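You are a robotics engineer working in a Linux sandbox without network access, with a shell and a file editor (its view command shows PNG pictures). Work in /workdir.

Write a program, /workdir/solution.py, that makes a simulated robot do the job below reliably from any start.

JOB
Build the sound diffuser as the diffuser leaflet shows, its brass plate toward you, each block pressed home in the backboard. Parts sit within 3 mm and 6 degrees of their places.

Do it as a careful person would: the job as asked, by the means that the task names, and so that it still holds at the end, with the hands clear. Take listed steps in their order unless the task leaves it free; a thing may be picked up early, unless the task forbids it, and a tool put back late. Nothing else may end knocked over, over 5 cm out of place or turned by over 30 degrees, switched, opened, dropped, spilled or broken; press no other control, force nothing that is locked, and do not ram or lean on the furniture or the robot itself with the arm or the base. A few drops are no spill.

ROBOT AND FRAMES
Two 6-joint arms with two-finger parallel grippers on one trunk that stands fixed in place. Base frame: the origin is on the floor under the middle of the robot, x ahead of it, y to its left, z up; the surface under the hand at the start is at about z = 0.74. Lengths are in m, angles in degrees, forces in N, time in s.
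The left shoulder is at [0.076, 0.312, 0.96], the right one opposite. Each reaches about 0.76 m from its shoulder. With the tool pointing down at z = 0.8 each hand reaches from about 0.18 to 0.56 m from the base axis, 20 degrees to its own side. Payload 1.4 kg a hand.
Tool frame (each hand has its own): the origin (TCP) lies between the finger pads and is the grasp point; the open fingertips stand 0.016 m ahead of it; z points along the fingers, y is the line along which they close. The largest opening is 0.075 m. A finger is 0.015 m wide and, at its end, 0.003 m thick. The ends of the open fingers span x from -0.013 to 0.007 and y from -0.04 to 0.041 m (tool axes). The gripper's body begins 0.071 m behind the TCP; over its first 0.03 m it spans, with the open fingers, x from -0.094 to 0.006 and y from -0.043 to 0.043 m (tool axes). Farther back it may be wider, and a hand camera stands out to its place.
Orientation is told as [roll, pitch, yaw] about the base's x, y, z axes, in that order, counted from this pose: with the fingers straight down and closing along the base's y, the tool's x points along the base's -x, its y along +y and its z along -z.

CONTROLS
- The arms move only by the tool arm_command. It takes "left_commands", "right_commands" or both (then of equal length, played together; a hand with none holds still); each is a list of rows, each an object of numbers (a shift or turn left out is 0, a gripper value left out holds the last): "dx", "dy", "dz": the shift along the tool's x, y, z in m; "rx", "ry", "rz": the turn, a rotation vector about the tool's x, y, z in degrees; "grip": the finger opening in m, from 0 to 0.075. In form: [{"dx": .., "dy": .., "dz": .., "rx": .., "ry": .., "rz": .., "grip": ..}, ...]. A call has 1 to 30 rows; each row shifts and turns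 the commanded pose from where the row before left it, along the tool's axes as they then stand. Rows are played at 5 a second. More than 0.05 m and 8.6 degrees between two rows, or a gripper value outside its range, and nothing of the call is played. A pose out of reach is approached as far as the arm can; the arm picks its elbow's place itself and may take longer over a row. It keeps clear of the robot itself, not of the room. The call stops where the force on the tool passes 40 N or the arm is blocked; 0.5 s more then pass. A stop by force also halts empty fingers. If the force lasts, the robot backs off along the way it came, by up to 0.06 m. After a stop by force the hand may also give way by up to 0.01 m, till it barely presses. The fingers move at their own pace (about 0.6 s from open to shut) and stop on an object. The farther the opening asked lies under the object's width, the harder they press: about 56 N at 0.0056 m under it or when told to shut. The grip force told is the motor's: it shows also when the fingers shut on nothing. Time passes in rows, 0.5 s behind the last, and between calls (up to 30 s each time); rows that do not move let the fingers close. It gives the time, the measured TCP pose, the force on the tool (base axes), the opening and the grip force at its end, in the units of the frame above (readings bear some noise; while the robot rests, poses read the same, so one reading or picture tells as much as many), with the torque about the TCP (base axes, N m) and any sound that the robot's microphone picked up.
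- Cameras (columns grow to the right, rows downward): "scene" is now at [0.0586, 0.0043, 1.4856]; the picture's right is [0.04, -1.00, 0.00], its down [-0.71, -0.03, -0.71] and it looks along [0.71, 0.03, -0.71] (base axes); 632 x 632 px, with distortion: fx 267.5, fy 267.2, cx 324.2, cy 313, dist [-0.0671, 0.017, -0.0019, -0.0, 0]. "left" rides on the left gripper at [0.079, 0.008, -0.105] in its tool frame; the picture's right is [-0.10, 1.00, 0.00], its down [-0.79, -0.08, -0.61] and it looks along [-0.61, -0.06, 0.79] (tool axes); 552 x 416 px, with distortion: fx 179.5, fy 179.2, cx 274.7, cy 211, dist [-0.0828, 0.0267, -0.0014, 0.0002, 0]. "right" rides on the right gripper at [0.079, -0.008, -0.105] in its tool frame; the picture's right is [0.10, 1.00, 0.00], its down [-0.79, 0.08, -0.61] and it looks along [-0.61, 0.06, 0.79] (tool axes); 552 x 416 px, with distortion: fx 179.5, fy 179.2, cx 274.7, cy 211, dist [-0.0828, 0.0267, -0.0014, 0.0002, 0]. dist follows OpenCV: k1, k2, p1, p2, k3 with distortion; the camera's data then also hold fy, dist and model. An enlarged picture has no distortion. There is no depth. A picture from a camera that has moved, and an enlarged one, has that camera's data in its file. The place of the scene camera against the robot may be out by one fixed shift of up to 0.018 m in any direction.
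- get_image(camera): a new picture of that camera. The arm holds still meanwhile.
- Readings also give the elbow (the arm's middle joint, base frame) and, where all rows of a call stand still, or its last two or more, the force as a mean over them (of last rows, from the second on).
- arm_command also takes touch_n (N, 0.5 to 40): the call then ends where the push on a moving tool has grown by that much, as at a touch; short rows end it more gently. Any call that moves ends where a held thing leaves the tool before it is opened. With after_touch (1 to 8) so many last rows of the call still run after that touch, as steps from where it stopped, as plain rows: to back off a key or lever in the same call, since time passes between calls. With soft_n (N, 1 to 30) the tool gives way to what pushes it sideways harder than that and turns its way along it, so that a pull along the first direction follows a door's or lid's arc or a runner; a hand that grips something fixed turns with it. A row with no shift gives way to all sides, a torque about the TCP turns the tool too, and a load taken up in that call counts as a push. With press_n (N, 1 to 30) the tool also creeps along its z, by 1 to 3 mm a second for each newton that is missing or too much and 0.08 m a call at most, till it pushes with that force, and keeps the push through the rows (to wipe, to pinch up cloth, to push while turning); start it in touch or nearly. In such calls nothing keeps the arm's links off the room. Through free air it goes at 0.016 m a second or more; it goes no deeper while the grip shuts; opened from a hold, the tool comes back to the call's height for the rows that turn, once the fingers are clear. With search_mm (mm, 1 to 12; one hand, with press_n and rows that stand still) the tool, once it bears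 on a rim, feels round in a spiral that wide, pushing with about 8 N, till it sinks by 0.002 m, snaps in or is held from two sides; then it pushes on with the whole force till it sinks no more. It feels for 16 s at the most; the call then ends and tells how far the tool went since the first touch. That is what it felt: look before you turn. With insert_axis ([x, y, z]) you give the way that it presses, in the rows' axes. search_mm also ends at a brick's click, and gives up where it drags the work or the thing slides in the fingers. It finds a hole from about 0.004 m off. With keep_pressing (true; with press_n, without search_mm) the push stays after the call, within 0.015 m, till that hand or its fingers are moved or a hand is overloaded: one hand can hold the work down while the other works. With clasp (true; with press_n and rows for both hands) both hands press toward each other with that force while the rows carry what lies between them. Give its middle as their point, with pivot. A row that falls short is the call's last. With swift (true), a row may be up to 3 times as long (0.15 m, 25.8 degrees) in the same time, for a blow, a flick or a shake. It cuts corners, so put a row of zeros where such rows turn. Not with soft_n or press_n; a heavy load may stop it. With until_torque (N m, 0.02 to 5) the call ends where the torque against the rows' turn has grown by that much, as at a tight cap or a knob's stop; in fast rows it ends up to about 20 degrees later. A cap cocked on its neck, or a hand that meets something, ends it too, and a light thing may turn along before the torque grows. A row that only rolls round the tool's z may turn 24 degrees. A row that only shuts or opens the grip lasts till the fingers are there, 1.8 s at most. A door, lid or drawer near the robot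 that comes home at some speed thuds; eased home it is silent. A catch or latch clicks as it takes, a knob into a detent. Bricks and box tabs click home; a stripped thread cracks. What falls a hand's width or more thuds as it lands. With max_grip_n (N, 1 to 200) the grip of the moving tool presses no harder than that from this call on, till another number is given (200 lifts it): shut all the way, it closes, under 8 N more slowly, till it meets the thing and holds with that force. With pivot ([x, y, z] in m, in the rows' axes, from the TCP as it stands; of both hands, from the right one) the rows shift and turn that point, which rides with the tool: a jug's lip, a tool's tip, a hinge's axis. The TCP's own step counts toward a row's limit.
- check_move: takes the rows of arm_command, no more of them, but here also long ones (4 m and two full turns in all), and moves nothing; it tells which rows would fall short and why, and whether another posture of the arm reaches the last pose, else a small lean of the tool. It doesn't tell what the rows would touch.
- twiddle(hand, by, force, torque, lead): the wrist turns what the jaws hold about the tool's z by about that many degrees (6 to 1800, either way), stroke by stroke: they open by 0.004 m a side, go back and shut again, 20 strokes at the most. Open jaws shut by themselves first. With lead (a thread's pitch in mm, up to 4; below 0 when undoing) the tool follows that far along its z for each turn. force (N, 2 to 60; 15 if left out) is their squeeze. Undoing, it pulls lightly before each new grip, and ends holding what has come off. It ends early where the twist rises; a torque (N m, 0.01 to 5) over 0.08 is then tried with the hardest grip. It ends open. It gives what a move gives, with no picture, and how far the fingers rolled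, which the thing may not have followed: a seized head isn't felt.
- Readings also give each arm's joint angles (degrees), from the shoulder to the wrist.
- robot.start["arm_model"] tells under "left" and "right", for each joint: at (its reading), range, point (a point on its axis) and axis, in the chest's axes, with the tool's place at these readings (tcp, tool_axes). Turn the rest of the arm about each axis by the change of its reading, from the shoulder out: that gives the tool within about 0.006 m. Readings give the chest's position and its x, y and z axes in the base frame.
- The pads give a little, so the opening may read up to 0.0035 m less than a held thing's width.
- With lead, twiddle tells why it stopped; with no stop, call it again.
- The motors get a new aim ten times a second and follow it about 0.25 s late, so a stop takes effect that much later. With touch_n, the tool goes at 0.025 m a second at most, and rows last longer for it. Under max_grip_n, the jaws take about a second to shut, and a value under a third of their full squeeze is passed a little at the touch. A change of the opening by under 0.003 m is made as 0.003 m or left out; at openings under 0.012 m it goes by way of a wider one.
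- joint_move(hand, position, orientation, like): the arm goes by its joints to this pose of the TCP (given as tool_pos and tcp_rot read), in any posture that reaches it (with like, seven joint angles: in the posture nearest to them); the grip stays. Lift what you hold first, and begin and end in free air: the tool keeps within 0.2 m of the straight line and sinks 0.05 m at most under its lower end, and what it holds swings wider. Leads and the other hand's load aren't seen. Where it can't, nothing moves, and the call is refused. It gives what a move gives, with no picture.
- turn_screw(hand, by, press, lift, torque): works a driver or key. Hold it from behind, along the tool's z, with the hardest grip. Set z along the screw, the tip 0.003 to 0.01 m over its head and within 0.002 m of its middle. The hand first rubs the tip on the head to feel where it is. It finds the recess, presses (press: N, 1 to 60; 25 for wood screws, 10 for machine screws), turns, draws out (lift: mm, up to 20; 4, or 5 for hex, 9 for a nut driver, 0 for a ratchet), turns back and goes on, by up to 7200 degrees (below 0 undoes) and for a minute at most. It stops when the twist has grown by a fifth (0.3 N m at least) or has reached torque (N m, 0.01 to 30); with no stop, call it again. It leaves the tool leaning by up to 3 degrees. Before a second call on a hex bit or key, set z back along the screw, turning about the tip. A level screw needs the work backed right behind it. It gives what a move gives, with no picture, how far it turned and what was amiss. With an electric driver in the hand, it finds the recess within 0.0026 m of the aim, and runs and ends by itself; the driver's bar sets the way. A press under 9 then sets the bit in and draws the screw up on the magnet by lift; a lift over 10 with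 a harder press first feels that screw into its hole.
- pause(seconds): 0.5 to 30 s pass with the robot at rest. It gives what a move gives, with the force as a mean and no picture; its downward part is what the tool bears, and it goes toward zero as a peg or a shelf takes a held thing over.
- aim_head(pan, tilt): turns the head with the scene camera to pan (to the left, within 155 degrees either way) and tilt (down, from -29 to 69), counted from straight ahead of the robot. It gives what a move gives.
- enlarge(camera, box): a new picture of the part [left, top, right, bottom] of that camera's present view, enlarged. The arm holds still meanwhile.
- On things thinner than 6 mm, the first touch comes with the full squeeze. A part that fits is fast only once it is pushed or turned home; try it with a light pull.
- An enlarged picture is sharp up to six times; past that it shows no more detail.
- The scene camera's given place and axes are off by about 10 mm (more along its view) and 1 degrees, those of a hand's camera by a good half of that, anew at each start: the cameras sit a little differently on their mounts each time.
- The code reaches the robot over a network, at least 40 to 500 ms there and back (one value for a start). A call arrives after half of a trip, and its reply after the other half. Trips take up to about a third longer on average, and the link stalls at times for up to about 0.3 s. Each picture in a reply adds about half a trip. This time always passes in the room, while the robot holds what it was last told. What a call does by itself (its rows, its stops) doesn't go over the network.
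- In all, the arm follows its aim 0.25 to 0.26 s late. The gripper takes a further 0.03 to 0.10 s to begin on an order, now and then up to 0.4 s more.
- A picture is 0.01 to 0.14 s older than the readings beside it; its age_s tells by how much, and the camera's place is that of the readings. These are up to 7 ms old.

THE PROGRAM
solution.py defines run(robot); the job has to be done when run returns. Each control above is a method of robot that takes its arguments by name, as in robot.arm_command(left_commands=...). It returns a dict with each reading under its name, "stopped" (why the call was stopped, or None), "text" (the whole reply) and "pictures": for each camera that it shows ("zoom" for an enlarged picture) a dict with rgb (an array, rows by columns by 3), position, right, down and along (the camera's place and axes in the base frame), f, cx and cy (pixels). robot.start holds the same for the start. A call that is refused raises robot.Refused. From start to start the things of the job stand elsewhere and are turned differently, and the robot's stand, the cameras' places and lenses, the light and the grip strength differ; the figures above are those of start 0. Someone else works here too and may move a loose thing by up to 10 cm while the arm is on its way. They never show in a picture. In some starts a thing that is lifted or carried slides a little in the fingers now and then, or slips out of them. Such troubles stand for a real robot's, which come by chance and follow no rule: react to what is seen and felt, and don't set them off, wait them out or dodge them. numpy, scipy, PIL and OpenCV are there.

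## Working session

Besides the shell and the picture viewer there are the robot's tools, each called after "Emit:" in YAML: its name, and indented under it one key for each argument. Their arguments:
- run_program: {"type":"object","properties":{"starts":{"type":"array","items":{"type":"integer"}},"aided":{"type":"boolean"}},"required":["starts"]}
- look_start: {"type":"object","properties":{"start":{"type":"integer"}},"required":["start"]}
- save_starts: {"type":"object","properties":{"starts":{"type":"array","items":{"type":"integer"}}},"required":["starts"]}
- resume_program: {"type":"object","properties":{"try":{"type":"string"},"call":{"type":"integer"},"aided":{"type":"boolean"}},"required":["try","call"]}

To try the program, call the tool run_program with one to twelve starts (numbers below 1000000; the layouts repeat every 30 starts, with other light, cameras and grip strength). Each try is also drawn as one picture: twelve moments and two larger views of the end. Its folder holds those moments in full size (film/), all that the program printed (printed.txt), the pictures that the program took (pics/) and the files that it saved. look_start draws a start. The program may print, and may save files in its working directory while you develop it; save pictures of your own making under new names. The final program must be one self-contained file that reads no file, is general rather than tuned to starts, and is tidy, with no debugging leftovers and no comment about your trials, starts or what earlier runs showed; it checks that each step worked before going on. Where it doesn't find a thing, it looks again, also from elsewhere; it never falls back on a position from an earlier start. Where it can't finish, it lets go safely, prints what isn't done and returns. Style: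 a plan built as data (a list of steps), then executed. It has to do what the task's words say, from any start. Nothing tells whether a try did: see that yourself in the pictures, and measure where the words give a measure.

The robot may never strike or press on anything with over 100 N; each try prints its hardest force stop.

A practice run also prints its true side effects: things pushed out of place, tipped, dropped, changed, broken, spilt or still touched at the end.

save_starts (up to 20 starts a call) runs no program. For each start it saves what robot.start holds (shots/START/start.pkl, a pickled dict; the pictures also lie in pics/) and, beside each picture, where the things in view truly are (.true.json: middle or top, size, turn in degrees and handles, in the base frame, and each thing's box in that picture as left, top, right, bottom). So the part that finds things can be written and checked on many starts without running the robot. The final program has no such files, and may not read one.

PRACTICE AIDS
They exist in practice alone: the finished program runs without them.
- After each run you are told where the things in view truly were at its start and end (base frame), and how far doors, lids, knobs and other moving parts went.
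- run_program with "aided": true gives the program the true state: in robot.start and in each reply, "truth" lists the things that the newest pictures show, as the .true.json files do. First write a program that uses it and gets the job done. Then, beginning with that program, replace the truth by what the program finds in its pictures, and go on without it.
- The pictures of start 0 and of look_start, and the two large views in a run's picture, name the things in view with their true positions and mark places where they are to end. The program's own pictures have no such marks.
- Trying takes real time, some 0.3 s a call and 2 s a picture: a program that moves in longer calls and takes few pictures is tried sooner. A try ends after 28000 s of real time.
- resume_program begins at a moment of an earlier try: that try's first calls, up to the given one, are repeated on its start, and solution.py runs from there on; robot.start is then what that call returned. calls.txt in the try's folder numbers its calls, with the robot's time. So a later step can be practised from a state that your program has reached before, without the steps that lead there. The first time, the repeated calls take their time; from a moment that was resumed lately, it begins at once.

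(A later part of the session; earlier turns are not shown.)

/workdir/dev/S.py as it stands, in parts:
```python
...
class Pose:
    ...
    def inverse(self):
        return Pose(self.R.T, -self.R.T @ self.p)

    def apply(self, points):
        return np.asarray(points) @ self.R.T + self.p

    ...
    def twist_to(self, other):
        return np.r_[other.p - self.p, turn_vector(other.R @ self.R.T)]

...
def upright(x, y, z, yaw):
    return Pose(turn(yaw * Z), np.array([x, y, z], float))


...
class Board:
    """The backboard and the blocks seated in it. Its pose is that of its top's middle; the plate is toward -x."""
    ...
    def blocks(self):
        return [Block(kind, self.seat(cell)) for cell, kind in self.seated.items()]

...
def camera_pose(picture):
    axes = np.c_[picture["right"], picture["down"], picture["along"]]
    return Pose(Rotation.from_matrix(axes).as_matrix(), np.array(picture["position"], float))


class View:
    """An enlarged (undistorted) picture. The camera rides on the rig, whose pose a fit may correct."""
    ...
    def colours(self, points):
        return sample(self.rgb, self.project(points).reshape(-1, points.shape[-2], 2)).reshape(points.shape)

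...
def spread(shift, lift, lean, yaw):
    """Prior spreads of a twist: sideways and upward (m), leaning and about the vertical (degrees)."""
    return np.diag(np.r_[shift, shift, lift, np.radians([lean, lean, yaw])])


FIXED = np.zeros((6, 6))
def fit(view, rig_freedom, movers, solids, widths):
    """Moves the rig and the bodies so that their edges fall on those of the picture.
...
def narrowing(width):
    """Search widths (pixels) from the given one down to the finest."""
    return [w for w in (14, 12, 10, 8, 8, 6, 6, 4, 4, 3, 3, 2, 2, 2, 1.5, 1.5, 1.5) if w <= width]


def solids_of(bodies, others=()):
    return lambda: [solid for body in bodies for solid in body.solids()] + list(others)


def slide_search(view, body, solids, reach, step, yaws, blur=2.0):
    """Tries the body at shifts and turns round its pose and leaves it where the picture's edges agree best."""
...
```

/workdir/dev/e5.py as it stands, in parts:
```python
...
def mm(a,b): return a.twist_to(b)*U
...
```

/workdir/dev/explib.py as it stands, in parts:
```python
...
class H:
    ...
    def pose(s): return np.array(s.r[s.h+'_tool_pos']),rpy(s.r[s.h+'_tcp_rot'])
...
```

```bash
cd /workdir
python - <<'EOF'
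import pickle,numpy as np
np.set_printoptions(precision=3,suppress=True,linewidth=170)
s=pickle.load(open('shots/0/start.pkl','rb'))
print(s.keys())
for h in('left','right'):
    m=s['arm_model'][h]
    for k,v in m.items(): print(h,k,np.array(v).tolist())
import json
t=json.load(open('shots/0/pics/000_scene.true.json'))
print(t.keys());print([ (x['name'],x['centre'],x.get('size')) for x in t['things'] if 'block' not in x['name']])
for k in range(30):
    s=pickle.load(open(f'shots/{k}/start.pkl','rb'))
    print(k,s['left_tool_pos'],s['left_tcp_rot'],s['right_tool_pos'],s['right_tcp_rot'],s['head pan, tilt'],round(s['pictures']['scene']['f']),np.round(s['pictures']['scene']['position'],3),s['chest position'])
EOF
```

```text
dict_keys(['stopped', 'text', 'time_s', 'left_tool_pos', 'left_tcp_rot', 'left_force', 'left_ft_torque', 'left_finger_gap', 'left_finger_force', 'left_joint angles', 'left_elbow', 'right_tool_pos', 'right_tcp_rot', 'right_force', 'right_ft_torque', 'right_finger_gap', 'right_finger_force', 'right_joint angles', 'right_elbow', 'chest position', 'chest axes', 'head pan, tilt', 'pictures', 'arm_model'])
left at [-36.37, 5.21, 0.0, 97.4, 77.66, 90.63, -35.78]
left range [[-148.0, 173.0], [-88.0, 118.0], [0.0, 0.0], [2.0, 175.0], [-88.0, 88.0], [2.0, 178.0], [-118.0, 118.0]]
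left point [[0.06, 0.3, -0.0409], [0.0761, 0.3118, 0.0], [0.0761, 0.3118, 0.0], [0.0954, 0.3261, 0.2629], [0.2985, 0.4756, 0.268], [0.33, 0.4989, 0.1938], [0.2978, 0.4757, 0.1587]]
left axis [[0.0, 0.0, -1.0], [-0.593, 0.8052, 0.0], [0.0, 0.0, 0.0], [-0.593, 0.8052, 0.0], [-0.593, 0.8052, 0.0], [0.8052, 0.593, -0.0047], [0.0103, -0.0061, 0.9999]]
left slides [False, False, False, False, False, False, False]
left tcp [0.2525, 0.476, 0.0281]
left tool_axes [[-0.9999, -0.0103, 0.0102], [-0.0102, 0.9999, 0.0062], [-0.0103, 0.0061, -0.9999]]
right at [-29.88, 5.82, 0.0, 90.09, 84.48, 90.43, -29.38]
right range [[-148.0, 173.0], [-88.0, 118.0], [0.0, 0.0], [2.0, 175.0], [-88.0, 88.0], [2.0, 178.0], [-118.0, 118.0]]
right point [[0.06, -0.3, -0.0409], [0.0774, -0.3099, 0.0], [0.0774, -0.3099, 0.0], [0.1006, -0.3233, 0.2626], [0.3172, -0.4478, 0.2971], [0.351, -0.4672, 0.2228], [0.3164, -0.4477, 0.1878]]
right axis [[0.0, 0.0, 1.0], [0.4983, 0.867, 0.0], [0.0, 0.0, 0.0], [0.4983, 0.867, 0.0], [0.4983, 0.867, 0.0], [-0.867, 0.4982, 0.0069], [-0.0096, -0.003, -1.0]]
right slides [False, False, False, False, False, False, False]
right tcp [0.2712, -0.4477, 0.0572]
right tool_axes [[-0.9999, 0.0088, 0.0096], [0.0087, 1.0, -0.0031], [-0.0096, -0.003, -1.0]]
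dict_keys(['time_s', 'things'])
[('reel deck zero button', [0.258, 0.625, 0.894], None), ('reel deck stop button', [0.216, 0.625, 0.894], None)]
0 [0.2526, 0.476, 0.988] [0.4, 0.6, 0.6] [0.2712, -0.4478, 1.0172] [-0.2, 0.6, -0.5] [2.4, 45.1] 268 [0.059 0.004 1.486] [0.0001, -0.0001, 0.9599]
1 [0.2857, 0.1723, 1.0154] [-0.5, 0.2, -0.4] [0.2718, -0.4483, 0.9691] [0.1, 0.8, -0.5] [-7.0, 55.2] 312 [ 0.044 -0.011  1.468] [0.0, 0.0001, 0.9598]
2 [0.2878, 0.1709, 1.001] [0.2, -0.3, -0.4] [0.2751, -0.4515, 0.9715] [-0.4, 0.3, -0.6] [-3.4, 52.5] 291 [ 0.049 -0.006  1.472] [-0.0001, -0.0001, 0.9601]
3 [0.3626, 0.2103, 0.9712] [-0.6, -0.3, -0.3] [0.2709, -0.4483, 0.9687] [0.1, 1.2, -0.4] [-7.6, 59.3] 328 [ 0.038 -0.011  1.462] [-0.0001, -0.0, 0.96]
4 [0.2496, 0.4732, 0.9673] [0.1, 1.2, 0.5] [0.2737, -0.4515, 1.008] [-0.5, 0.6, -0.5] [-5.7, 49.7] 350 [ 0.052 -0.01   1.477] [0.0001, 0.0001, 0.9599]
5 [0.3338, 0.2119, 0.9707] [0.2, -0.3, -0.4] [0.2713, -0.4486, 0.9691] [0.0, 0.9, -0.4] [-1.9, 45.0] 328 [ 0.059 -0.004  1.486] [0.0, 0.0001, 0.96]
6 [0.2516, 0.4747, 0.967] [0.2, 0.8, 0.5] [0.2741, -0.4495, 0.9689] [0.1, 0.3, -0.4] [-7.8, 49.4] 304 [ 0.052 -0.014  1.478] [-0.0, 0.0001, 0.9601]
7 [0.2511, 0.4739, 0.9675] [0.1, 0.8, 0.6] [0.2725, -0.4488, 1.0085] [-0.6, 0.3, -0.4] [-3.3, 59.1] 299 [ 0.039 -0.005  1.462] [0.0, 0.0001, 0.96]
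8 [0.2527, 0.4764, 0.991] [0.3, 0.6, 0.4] [0.2701, -0.4474, 0.9673] [-0.3, 0.8, -0.6] [-7.5, 55.0] 261 [ 0.044 -0.012  1.468] [-0.0, -0.0001, 0.96]
9 [0.2535, 0.4749, 1.0246] [0.1, 0.1, 0.6] [0.2703, -0.4488, 0.9692] [0.0, 1.3, -0.4] [-7.5, 53.1] 296 [ 0.047 -0.012  1.472] [0.0001, 0.0, 0.9601]
10 [0.2536, 0.477, 0.9672] [0.6, 0.3, 0.5] [0.2705, -0.4493, 0.9683] [-0.1, 1.3, -0.5] [-1.3, 51.1] 261 [ 0.051 -0.002  1.475] [-0.0, -0.0001, 0.96]
11 [0.2522, 0.4748, 1.0146] [0.2, 0.6, 0.5] [0.2734, -0.4501, 0.9692] [-0.1, 0.6, -0.4] [-3.6, 63.7] 325 [ 0.031 -0.005  1.456] [0.0, 0.0001, 0.9601]
12 [0.2544, 0.4758, 1.0222] [0.2, -0.2, 0.6] [0.2722, -0.4488, 0.9689] [0.1, 0.8, -0.6] [-6.3, 57.6] 317 [ 0.041 -0.01   1.464] [0.0001, -0.0002, 0.9601]
13 [0.2533, 0.4756, 0.9669] [0.2, 0.4, 0.5] [0.2725, -0.4501, 0.9678] [-0.2, 0.8, -0.6] [2.5, 53.6] 280 [0.047 0.004 1.471] [0.0002, -0.0, 0.9599]
14 [0.2548, 0.4764, 1.0127] [0.4, -0.1, 0.5] [0.2751, -0.4511, 0.9992] [-0.1, 0.3, -0.5] [-0.4, 60.1] 282 [ 0.037 -0.     1.461] [0.0002, 0.0, 0.9602]
15 [0.2518, 0.4744, 0.9676] [0.3, 0.6, 0.6] [0.2724, -0.4491, 1.0157] [-0.6, 0.4, -0.4] [-4.4, 48.8] 360 [ 0.054 -0.008  1.479] [-0.0001, -0.0001, 0.9601]
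16 [0.2829, 0.1762, 0.9961] [-0.6, 0.0, -0.3] [0.2724, -0.4474, 0.969] [-0.2, 0.2, -0.4] [-4.4, 58.9] 349 [ 0.039 -0.007  1.462] [-0.0, -0.0001, 0.96]
17 [0.2511, 0.4738, 0.9925] [0.1, 0.8, 0.4] [0.2745, -0.4516, 1.0017] [-0.3, 0.4, -0.5] [0.0, 50.3] 311 [0.052 0.    1.476] [-0.0, -0.0001, 0.96]
18 [0.3384, 0.2047, 0.9712] [-0.1, -0.3, -0.2] [0.2707, -0.4477, 0.9691] [0.2, 1.1, -0.6] [-1.1, 42.7] 282 [ 0.061 -0.002  1.49 ] [0.0001, -0.0, 0.9601]
19 [0.2859, 0.1735, 1.0174] [0.2, -0.3, -0.5] [0.2733, -0.4478, 1.0014] [-0.3, -0.1, -0.3] [-6.3, 57.0] 331 [ 0.041 -0.01   1.465] [-0.0001, -0.0001, 0.9598]
20 [0.2532, 0.4758, 0.9665] [0.4, 0.4, 0.3] [0.2706, -0.4484, 0.969] [0.3, 1.1, -0.5] [-11.4, 51.8] 262 [ 0.048 -0.019  1.474] [0.0002, 0.0001, 0.9599]
21 [0.2837, 0.175, 1.0243] [-0.7, 0.0, -0.4] [0.2716, -0.4509, 0.9686] [-0.4, 1.0, -0.6] [-6.0, 44.2] 276 [ 0.059 -0.011  1.487] [-0.0001, -0.0, 0.9601]
22 [0.251, 0.4735, 0.9676] [0.0, 0.7, 0.4] [0.2737, -0.4518, 0.9683] [-0.3, 0.6, -0.5] [-4.3, 45.5] 352 [ 0.058 -0.008  1.485] [-0.0001, -0.0, 0.96]
23 [0.2536, 0.4761, 1.0004] [0.4, 0.3, 0.5] [0.2711, -0.4497, 0.9682] [-0.1, 1.1, -0.6] [-7.5, 57.2] 335 [ 0.041 -0.011  1.465] [-0.0001, -0.0001, 0.9598]
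24 [0.34, 0.2039, 0.9705] [0.4, -0.4, -0.2] [0.2729, -0.4489, 0.9966] [-0.4, 0.3, -0.4] [-0.2, 57.5] 309 [ 0.041 -0.     1.465] [-0.0, 0.0001, 0.9601]
25 [0.2523, 0.4755, 0.9674] [0.4, 0.5, 0.4] [0.272, -0.4472, 1.0052] [-0.1, 0.3, -0.4] [-2.3, 46.8] 294 [ 0.056 -0.004  1.482] [0.0001, 0.0001, 0.9599]
26 [0.2505, 0.4726, 1.022] [0.5, 0.5, 0.6] [0.2722, -0.4503, 0.9679] [-0.2, 0.9, -0.5] [-8.9, 47.7] 301 [ 0.054 -0.016  1.481] [0.0, -0.0002, 0.96]
27 [0.2527, 0.4732, 1.0243] [0.4, 0.0, 0.4] [0.2754, -0.4514, 0.9689] [-0.2, 0.3, -0.4] [-2.5, 52.0] 346 [ 0.049 -0.004  1.473] [-0.0, 0.0, 0.96]
28 [0.2495, 0.4727, 0.9644] [-0.2, 1.1, 0.6] [0.2727, -0.4483, 0.9983] [-0.5, 0.4, -0.5] [-5.9, 52.4] 314 [ 0.048 -0.01   1.473] [-0.0001, -0.0, 0.9603]
29 [0.2543, 0.4746, 0.9903] [0.0, 0.1, 0.4] [0.2749, -0.4517, 0.9711] [-0.3, 0.4, -0.4] [-8.4, 55.8] 297 [ 0.043 -0.013  1.467] [0.0, -0.0, 0.96]
```

```bash
cd /workdir; python - <<'EOF'
import cv2,numpy as np,json
ims=[]
for k in range(30):
    im=cv2.imread(f'shots/{k}/pics/000_scene.png')
    t=json.load(open(f'shots/{k}/pics/000_scene.true.json'))
    b=[x for x in t['things'] if 'backboard' in x['name']][0]
    key=[q for q in b if 'box' in q][0]
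    l,tp,r,bt=b[key];cx,cy=(l+r)/2,(tp+bt)/2;w=(r-l)*1.75
    M=np.array([[150/w,0,150-cx*150/w],[0,150/w,125-cy*150/w]])
    ims.append(cv2.warpAffine(im,M,(300,180)))
cv2.imwrite('pics/m.png',np.vstack([np.hstack(ims[i:i+5]) for i in range(0,30,5)]))
EOF
```

```text
Traceback (most recent call last):
  File "<stdin>", line 6, in <module>
IndexError: list index out of range
```

View /workdir/pics/m.png

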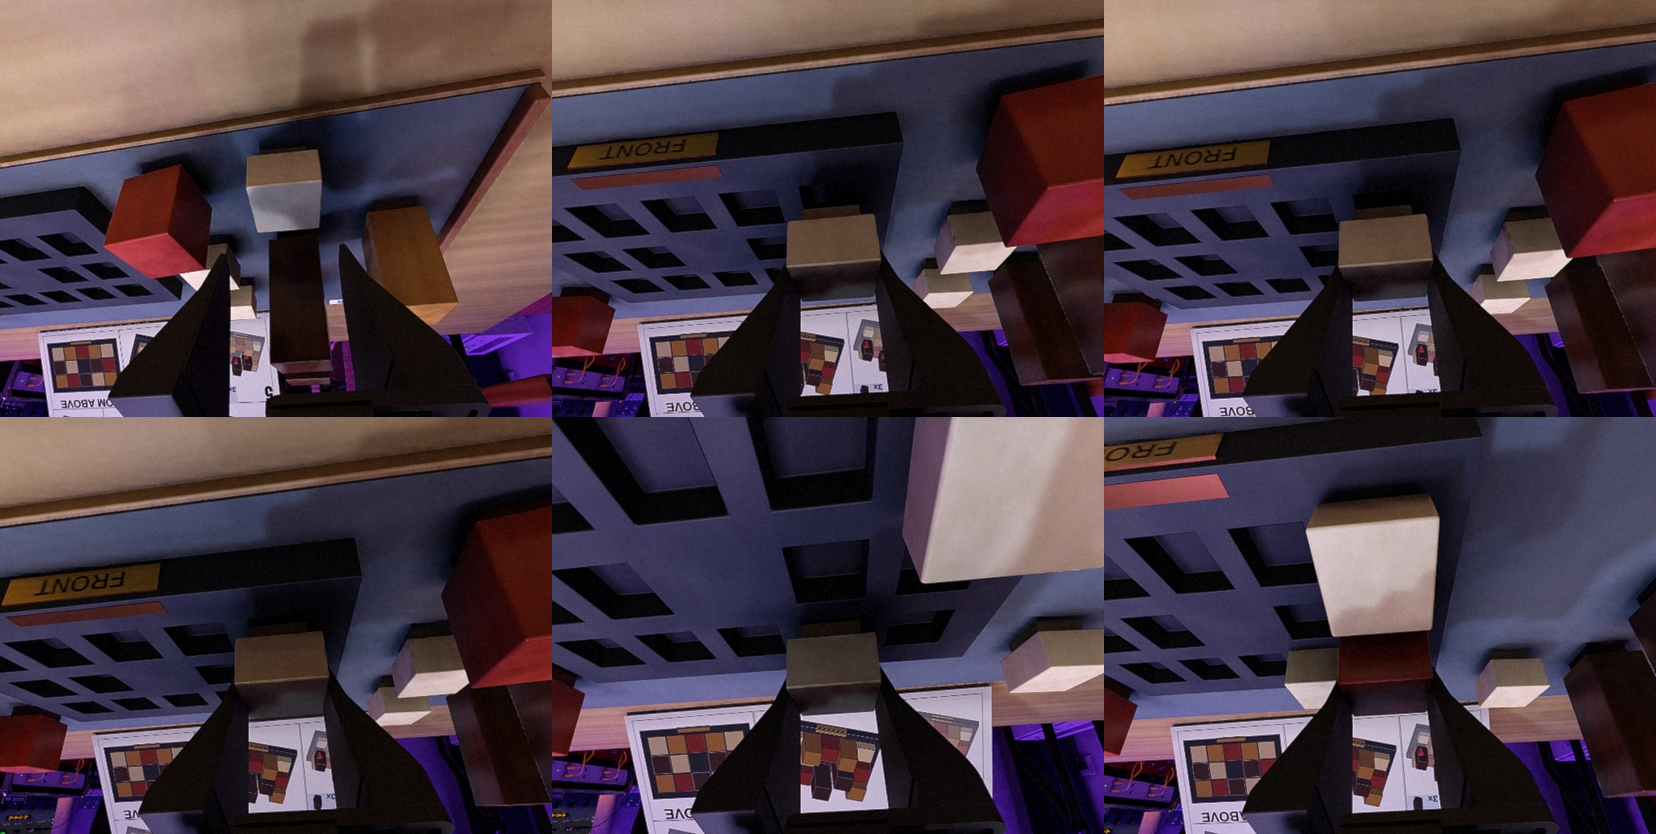

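```bash
cd /workdir; python - <<'EOF'
import cv2,numpy as np,pickle
ims=[]
for k in range(30):
    p=pickle.load(open(f'shots/{k}/start.pkl','rb'))['pictures']['scene']
    im=p['rgb'][...,::-1]
    d=np.array([.6,-.035,.78])-p['position'];z=d@p['along']
    cx,cy=p['cx']+p['f']*(d@p['right'])/z,p['cy']+p['f']*(d@p['down'])/z;w=p['f']*.45/z
    M=np.array([[150/w,0,150-cx*150/w],[0,150/w,105-cy*150/w]])
    ims.append(cv2.warpAffine(np.ascontiguousarray(im),M,(300,180)))
cv2.imwrite('pics/m.png',np.vstack([np.hstack(ims[i:i+5]) for i in range(0,30,5)]))
EOF
```

```text
(no output)
```

View /workdir/pics/m.png

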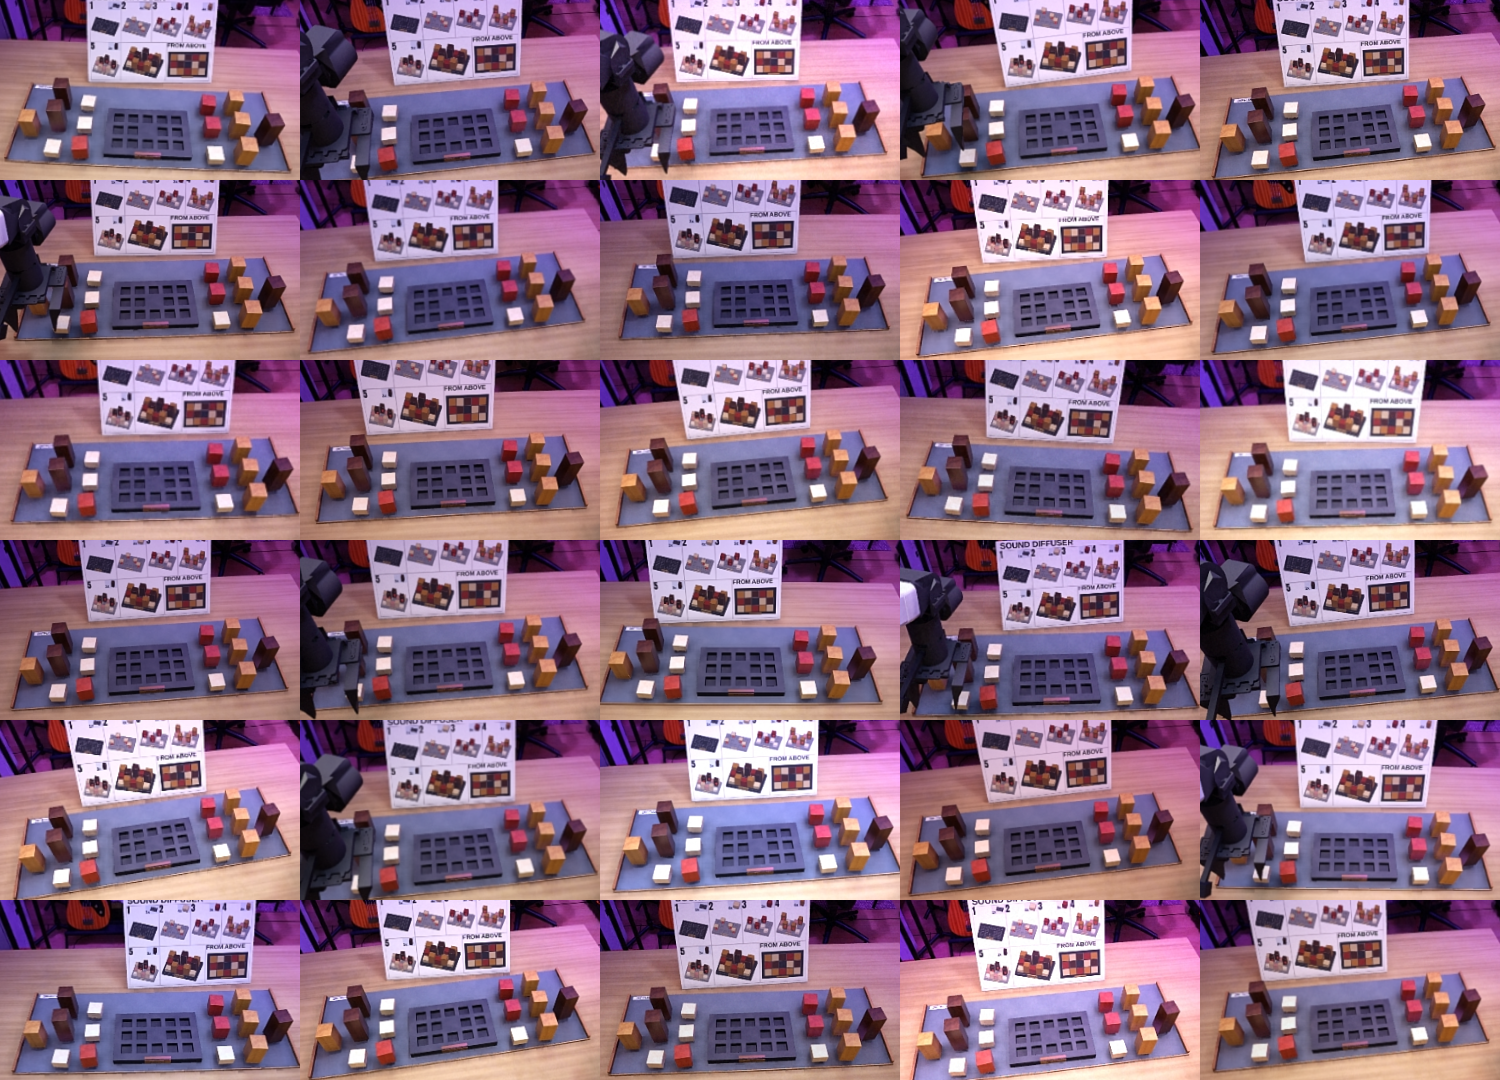

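```bash
cd /workdir/dev; cat > data.py <<'EOF'
import pickle,numpy as np,cv2,json
def pseudo(k,centre=(.55,-.035,.76),half=.58):
    p=pickle.load(open(f'../shots/{k}/start.pkl','rb'))['pictures']['scene']
    j=json.load(open(f'../shots/{k}/pics/000_scene.json'))
    d=np.array(centre)-p['position'];z=d@p['along']
    x0,y0=(d@p['right'])/z,(d@p['down'])/z
    f=316*z/half
    K=np.array([[j['f'],0,j['cx']],[0,j['fy'],j['cy']],[0,0,1]]);K2=np.array([[f,0,315.5-f*x0],[0,f,315.5-f*y0],[0,0,1]])
    m=cv2.initUndistortRectifyMap(K,np.array(j['dist']),None,K2,(632,632),cv2.CV_32FC1)
    q=dict(p);q.update(rgb=cv2.remap(p['rgb'],*m,cv2.INTER_CUBIC),f=f,cx=K2[0,2],cy=K2[1,2]);return q
def zooms(s):
    log=pickle.load(open(f'../runs/008_start{s}/log.pkl','rb'))
    return [e[2]['pictures']['zoom'] for e in log if e[0]=='zoom' and e[1]=='scene']
HID=(1,2,3,5,16,18,19,21,24)
EOF
cat ../shots/0/pics/000_scene.json | head -c 600; echo
cat > t7.py <<'EOF'
from S import *
from t1 import blocks,cells
from data import *
np.set_printoptions(precision=2,suppress=True,linewidth=170)
R={}
for k in range(30):
    if k in HID: continue
    z=pseudo(k);cam=camera_pose(z);v=View(z,cam,Pose(np.eye(3),np.zeros(3)))
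    B=Board(upright(.52,-.035,.772,0),cells);bl=blocks();p0=B.pose
    slide_search(v,B,[],0.04,0.002,[-0.02,0,0.02]);v.rig=p0@B.pose.inverse()@v.rig;B.pose=p0
    r=fit(v,spread(.02,.02,2,2),[(B,FIXED)]+[(b,FIXED) for b in bl],solids_of([B]+bl),narrowing(4))
    col=lambda P: np.median(v.colours(np.array(P)[None])[0],axis=0)
    ref=col([B.pose.apply([x,y,0]) for x in(-.021,.021) for y in np.linspace(-.1,.1,11)])
    add=lambda n,c: R.setdefault(n,[]).append(np.r_[np.log((c+4)/(ref+4)),c])
    add('ref',ref)
    for b in bl:
        g=[(x,y) for x in(-.01,0,.01) for y in(-.01,0,.01)]
        add(b.kind+' top',col([b.pose.apply([x,y,b.height]) for x,y in g]))
        add(b.kind+' front',col([b.pose.apply([-.02,y,b.height-.0125+x*.5]) for x,y in g]))
    for P in ([.67,.05,.75],[.67,-.12,.75],[.44,.3,.75],[.44,-.37,.75]): add('tray',col([P]))
    for P in ([.35,.05,.74],[.35,-.4,.74],[.35,.4,.74],[.76,.35,.74],[.76,-.4,.74],[.5,-.47,.74],[.5,.42,.74]): add('table',col([P]))
    print(k,round(np.mean([x[1] for x in r]),2),cam.twist_to(v.rig)*[1e3,1e3,1e3,57.3,57.3,57.3],ref)
for n in sorted(R):
    a=np.array(R[n]);f=np.c_[a[:,:3].mean(1),a[:,0]-a[:,1],a[:,1]-a[:,2]]
    print(f'{n:18}','lum,r-g,g-b mean',f.mean(0),'sd',f.std(0),'min',f.min(0),'max',f.max(0),a[:,3:].mean(0).round())
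EOF
python t7.py
```

```text
{"position": [0.0586, 0.0043, 1.4856], "right": [0.0411, -0.9992, 0.0], "down": [-0.7073, -0.0291, -0.7063], "along": [0.7057, 0.0291, -0.7079], "f": 267.5, "cx": 324.2, "cy": 313.0, "fy": 267.2, "dist": [-0.0671, 0.017, -0.0019, -0.0, 0], "model": "radial", "age_s": 0.032}
0 0.83 [-5.01  2.84 -0.35 -0.81 -0.6  -0.04] [ 89.03  85.03 125.42]
4 0.86 [-8.22  4.38 -7.67  0.58 -0.8  -0.94] [ 88.7   81.37 116.47]
6 0.83 [-18.26  -4.05   7.17  -0.68   0.5    0.07] [ 74.39  68.78 114.48]
7 0.85 [-24.38  11.79   4.43  -0.55   0.45   0.52] [ 68.11  62.66 107.16]
8 0.84 [-12.32   9.07  -0.57  -0.06  -0.26  -0.34] [116.27 102.8  144.24]
9 0.85 [-8.19 -7.93 -0.17 -0.08  0.32  0.65] [ 82.78  77.9  121.5 ]
10 0.83 [ 12.06   8.78 -15.47   0.24   1.13  -0.32] [ 83.09  75.13 121.8 ]
11 0.84 [-14.18   3.53  -7.21  -0.15   0.5   -0.28] [ 78.83  69.71 105.14]
12 0.82 [-23.14   3.4    0.45  -0.07   0.54  -0.34] [ 96.95  88.25 123.61]
13 0.84 [  6.53  -4.62 -13.87  -0.28  -0.2    0.6 ] [ 86.35  79.29 117.69]
14 0.79 [10.17 -5.54 -2.9   1.    0.05 -0.68] [122.89 114.76 158.12]
15 0.87 [-10.89  -3.84  14.35   0.01   0.56  -0.18] [ 73.57  65.15 102.85]
17 0.86 [  0.45 -18.52  -3.92  -0.66  -0.    -0.34] [ 84.59  78.88 116.88]
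20 0.84 [-15.8    4.5   -3.71  -0.46   0.08   0.36] [105.5   99.53 142.02]
22 0.83 [  4.97   7.45 -12.16   0.44   0.31   0.43] [110.01 107.69 166.8 ]
23 0.84 [ -8.62 -19.24   6.42   0.01   0.65  -0.34] [ 80.16  67.78 101.17]
25 0.85 [ 6.81  1.76 -1.53  0.19 -0.72  1.09] [ 85.11  82.54 133.39]
26 0.87 [-6.68  0.6  -0.26 -0.12  0.59 -0.5 ] [ 93.    86.83 128.63]
27 0.86 [15.68 -6.56 -0.98  0.15 -0.16  0.1 ] [ 85.37  77.77 114.06]
28 0.83 [ 6.69  5.27  9.81 -0.09 -0.56 -1.61] [136.51 116.71 170.66]
29 0.84 [-14.93   4.96  -4.3   -1.04   0.23   0.72] [ 95.41  83.59 117.67]
extra tall front   lum,r-g,g-b mean [-1.09  0.63  0.57] sd [0.39 0.15 0.1 ] min [-1.71  0.34  0.41] max [-0.56  0.87  0.79] [58. 28. 23.]
extra tall top     lum,r-g,g-b mean [-0.31  0.55  0.08] sd [0.08 0.05 0.14] min [-0.45  0.44 -0.19] max [-0.18  0.65  0.26] [101.  52.  72.]
medium front       lum,r-g,g-b mean [-0.74  1.2   0.47] sd [0.19 0.18 0.31] min [-1.09  0.9  -0.03] max [-0.38  1.57  0.93] [115.  30.  28.]
medium top         lum,r-g,g-b mean [0.16 0.93 0.09] sd [0.04 0.09 0.16] min [ 0.08  0.63 -0.1 ] max [0.24 1.1  0.37] [211.  75. 102.]
ref                lum,r-g,g-b mean [0. 0. 0.] sd [0. 0. 0.] min [0. 0. 0.] max [0. 0. 0.] [ 92.  84. 126.]
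short front        lum,r-g,g-b mean [0.16 0.17 0.52] sd [0.11 0.03 0.1 ] min [-0.11  0.1   0.34] max [0.37 0.22 0.72] [146. 113.  98.]
short top          lum,r-g,g-b mean [ 0.88 -0.03  0.37] sd [0.12 0.05 0.03] min [ 0.58 -0.16  0.31] max [1.03 0.06 0.44] [249. 237. 241.]
table              lum,r-g,g-b mean [0.48 0.18 0.43] sd [0.1  0.06 0.1 ] min [ 0.27 -0.12  0.2 ] max [0.7  0.31 0.58] [198. 152. 146.]
tall front         lum,r-g,g-b mean [-0.38  0.46  1.12] sd [0.08 0.03 0.14] min [-0.58  0.39  0.81] max [-0.24  0.57  1.42] [125.  72.  33.]
tall top           lum,r-g,g-b mean [0.51 0.27 0.59] sd [0.07 0.08 0.08] min [0.35 0.02 0.5 ] max [0.63 0.36 0.78] [227. 159. 130.]
tray               lum,r-g,g-b mean [ 0.3  -0.06  0.04] sd [0.08 0.02 0.03] min [ 0.16 -0.09 -0.02] max [ 0.45 -0.03  0.09] [122. 119. 171.]
```

```bash
cd /workdir/dev; cat > t8.py <<'EOF'
from S import *
from t1 import blocks,cells
from data import *
ims=[]
for k,(y0,y1) in ((1,(.40,.25)),(2,(-.32,-.47))):
    z=zooms(3)[k];cam=camera_pose(z);v=View(z,cam,Pose(np.eye(3),np.zeros(3)))
    B=Board(upright(.52,-.035,.772,0),cells);bl=blocks();p0=B.pose
    slide_search(v,B,[],0.04,0.002,[-0.02,0,0.02]);v.rig=p0@B.pose.inverse()@v.rig;B.pose=p0
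    r=fit(v,spread(.02,.02,2,2),[(B,FIXED)]+[(b,FIXED) for b in bl],solids_of([B]+bl),narrowing(4))
    for zz in (.75,.762):
        xs=np.arange(.74,.39,-.0005);ys=np.arange(y0,y1,-.0005)[:300]
        P=np.stack(np.broadcast_arrays(xs[:,None],ys[None],zz),-1)
        im=v.colours(P).astype(np.uint8).copy()
        for x in(.42,.70): cv2.line(im,(100,int((.74-x)/.0005)),(140,int((.74-x)/.0005)),(0,255,0),1)
        for y in(.355,-.425):
            u=int((y0-y)/.0005);cv2.line(im,(u,500),(u,560),(0,255,0),1);cv2.line(im,(u,100),(u,160),(0,255,0),1)
        ims.append(im)
cv2.imwrite('../pics/m.png',np.hstack(ims)[...,::-1])
EOF
python t8.py
```

```text
(no output)
```

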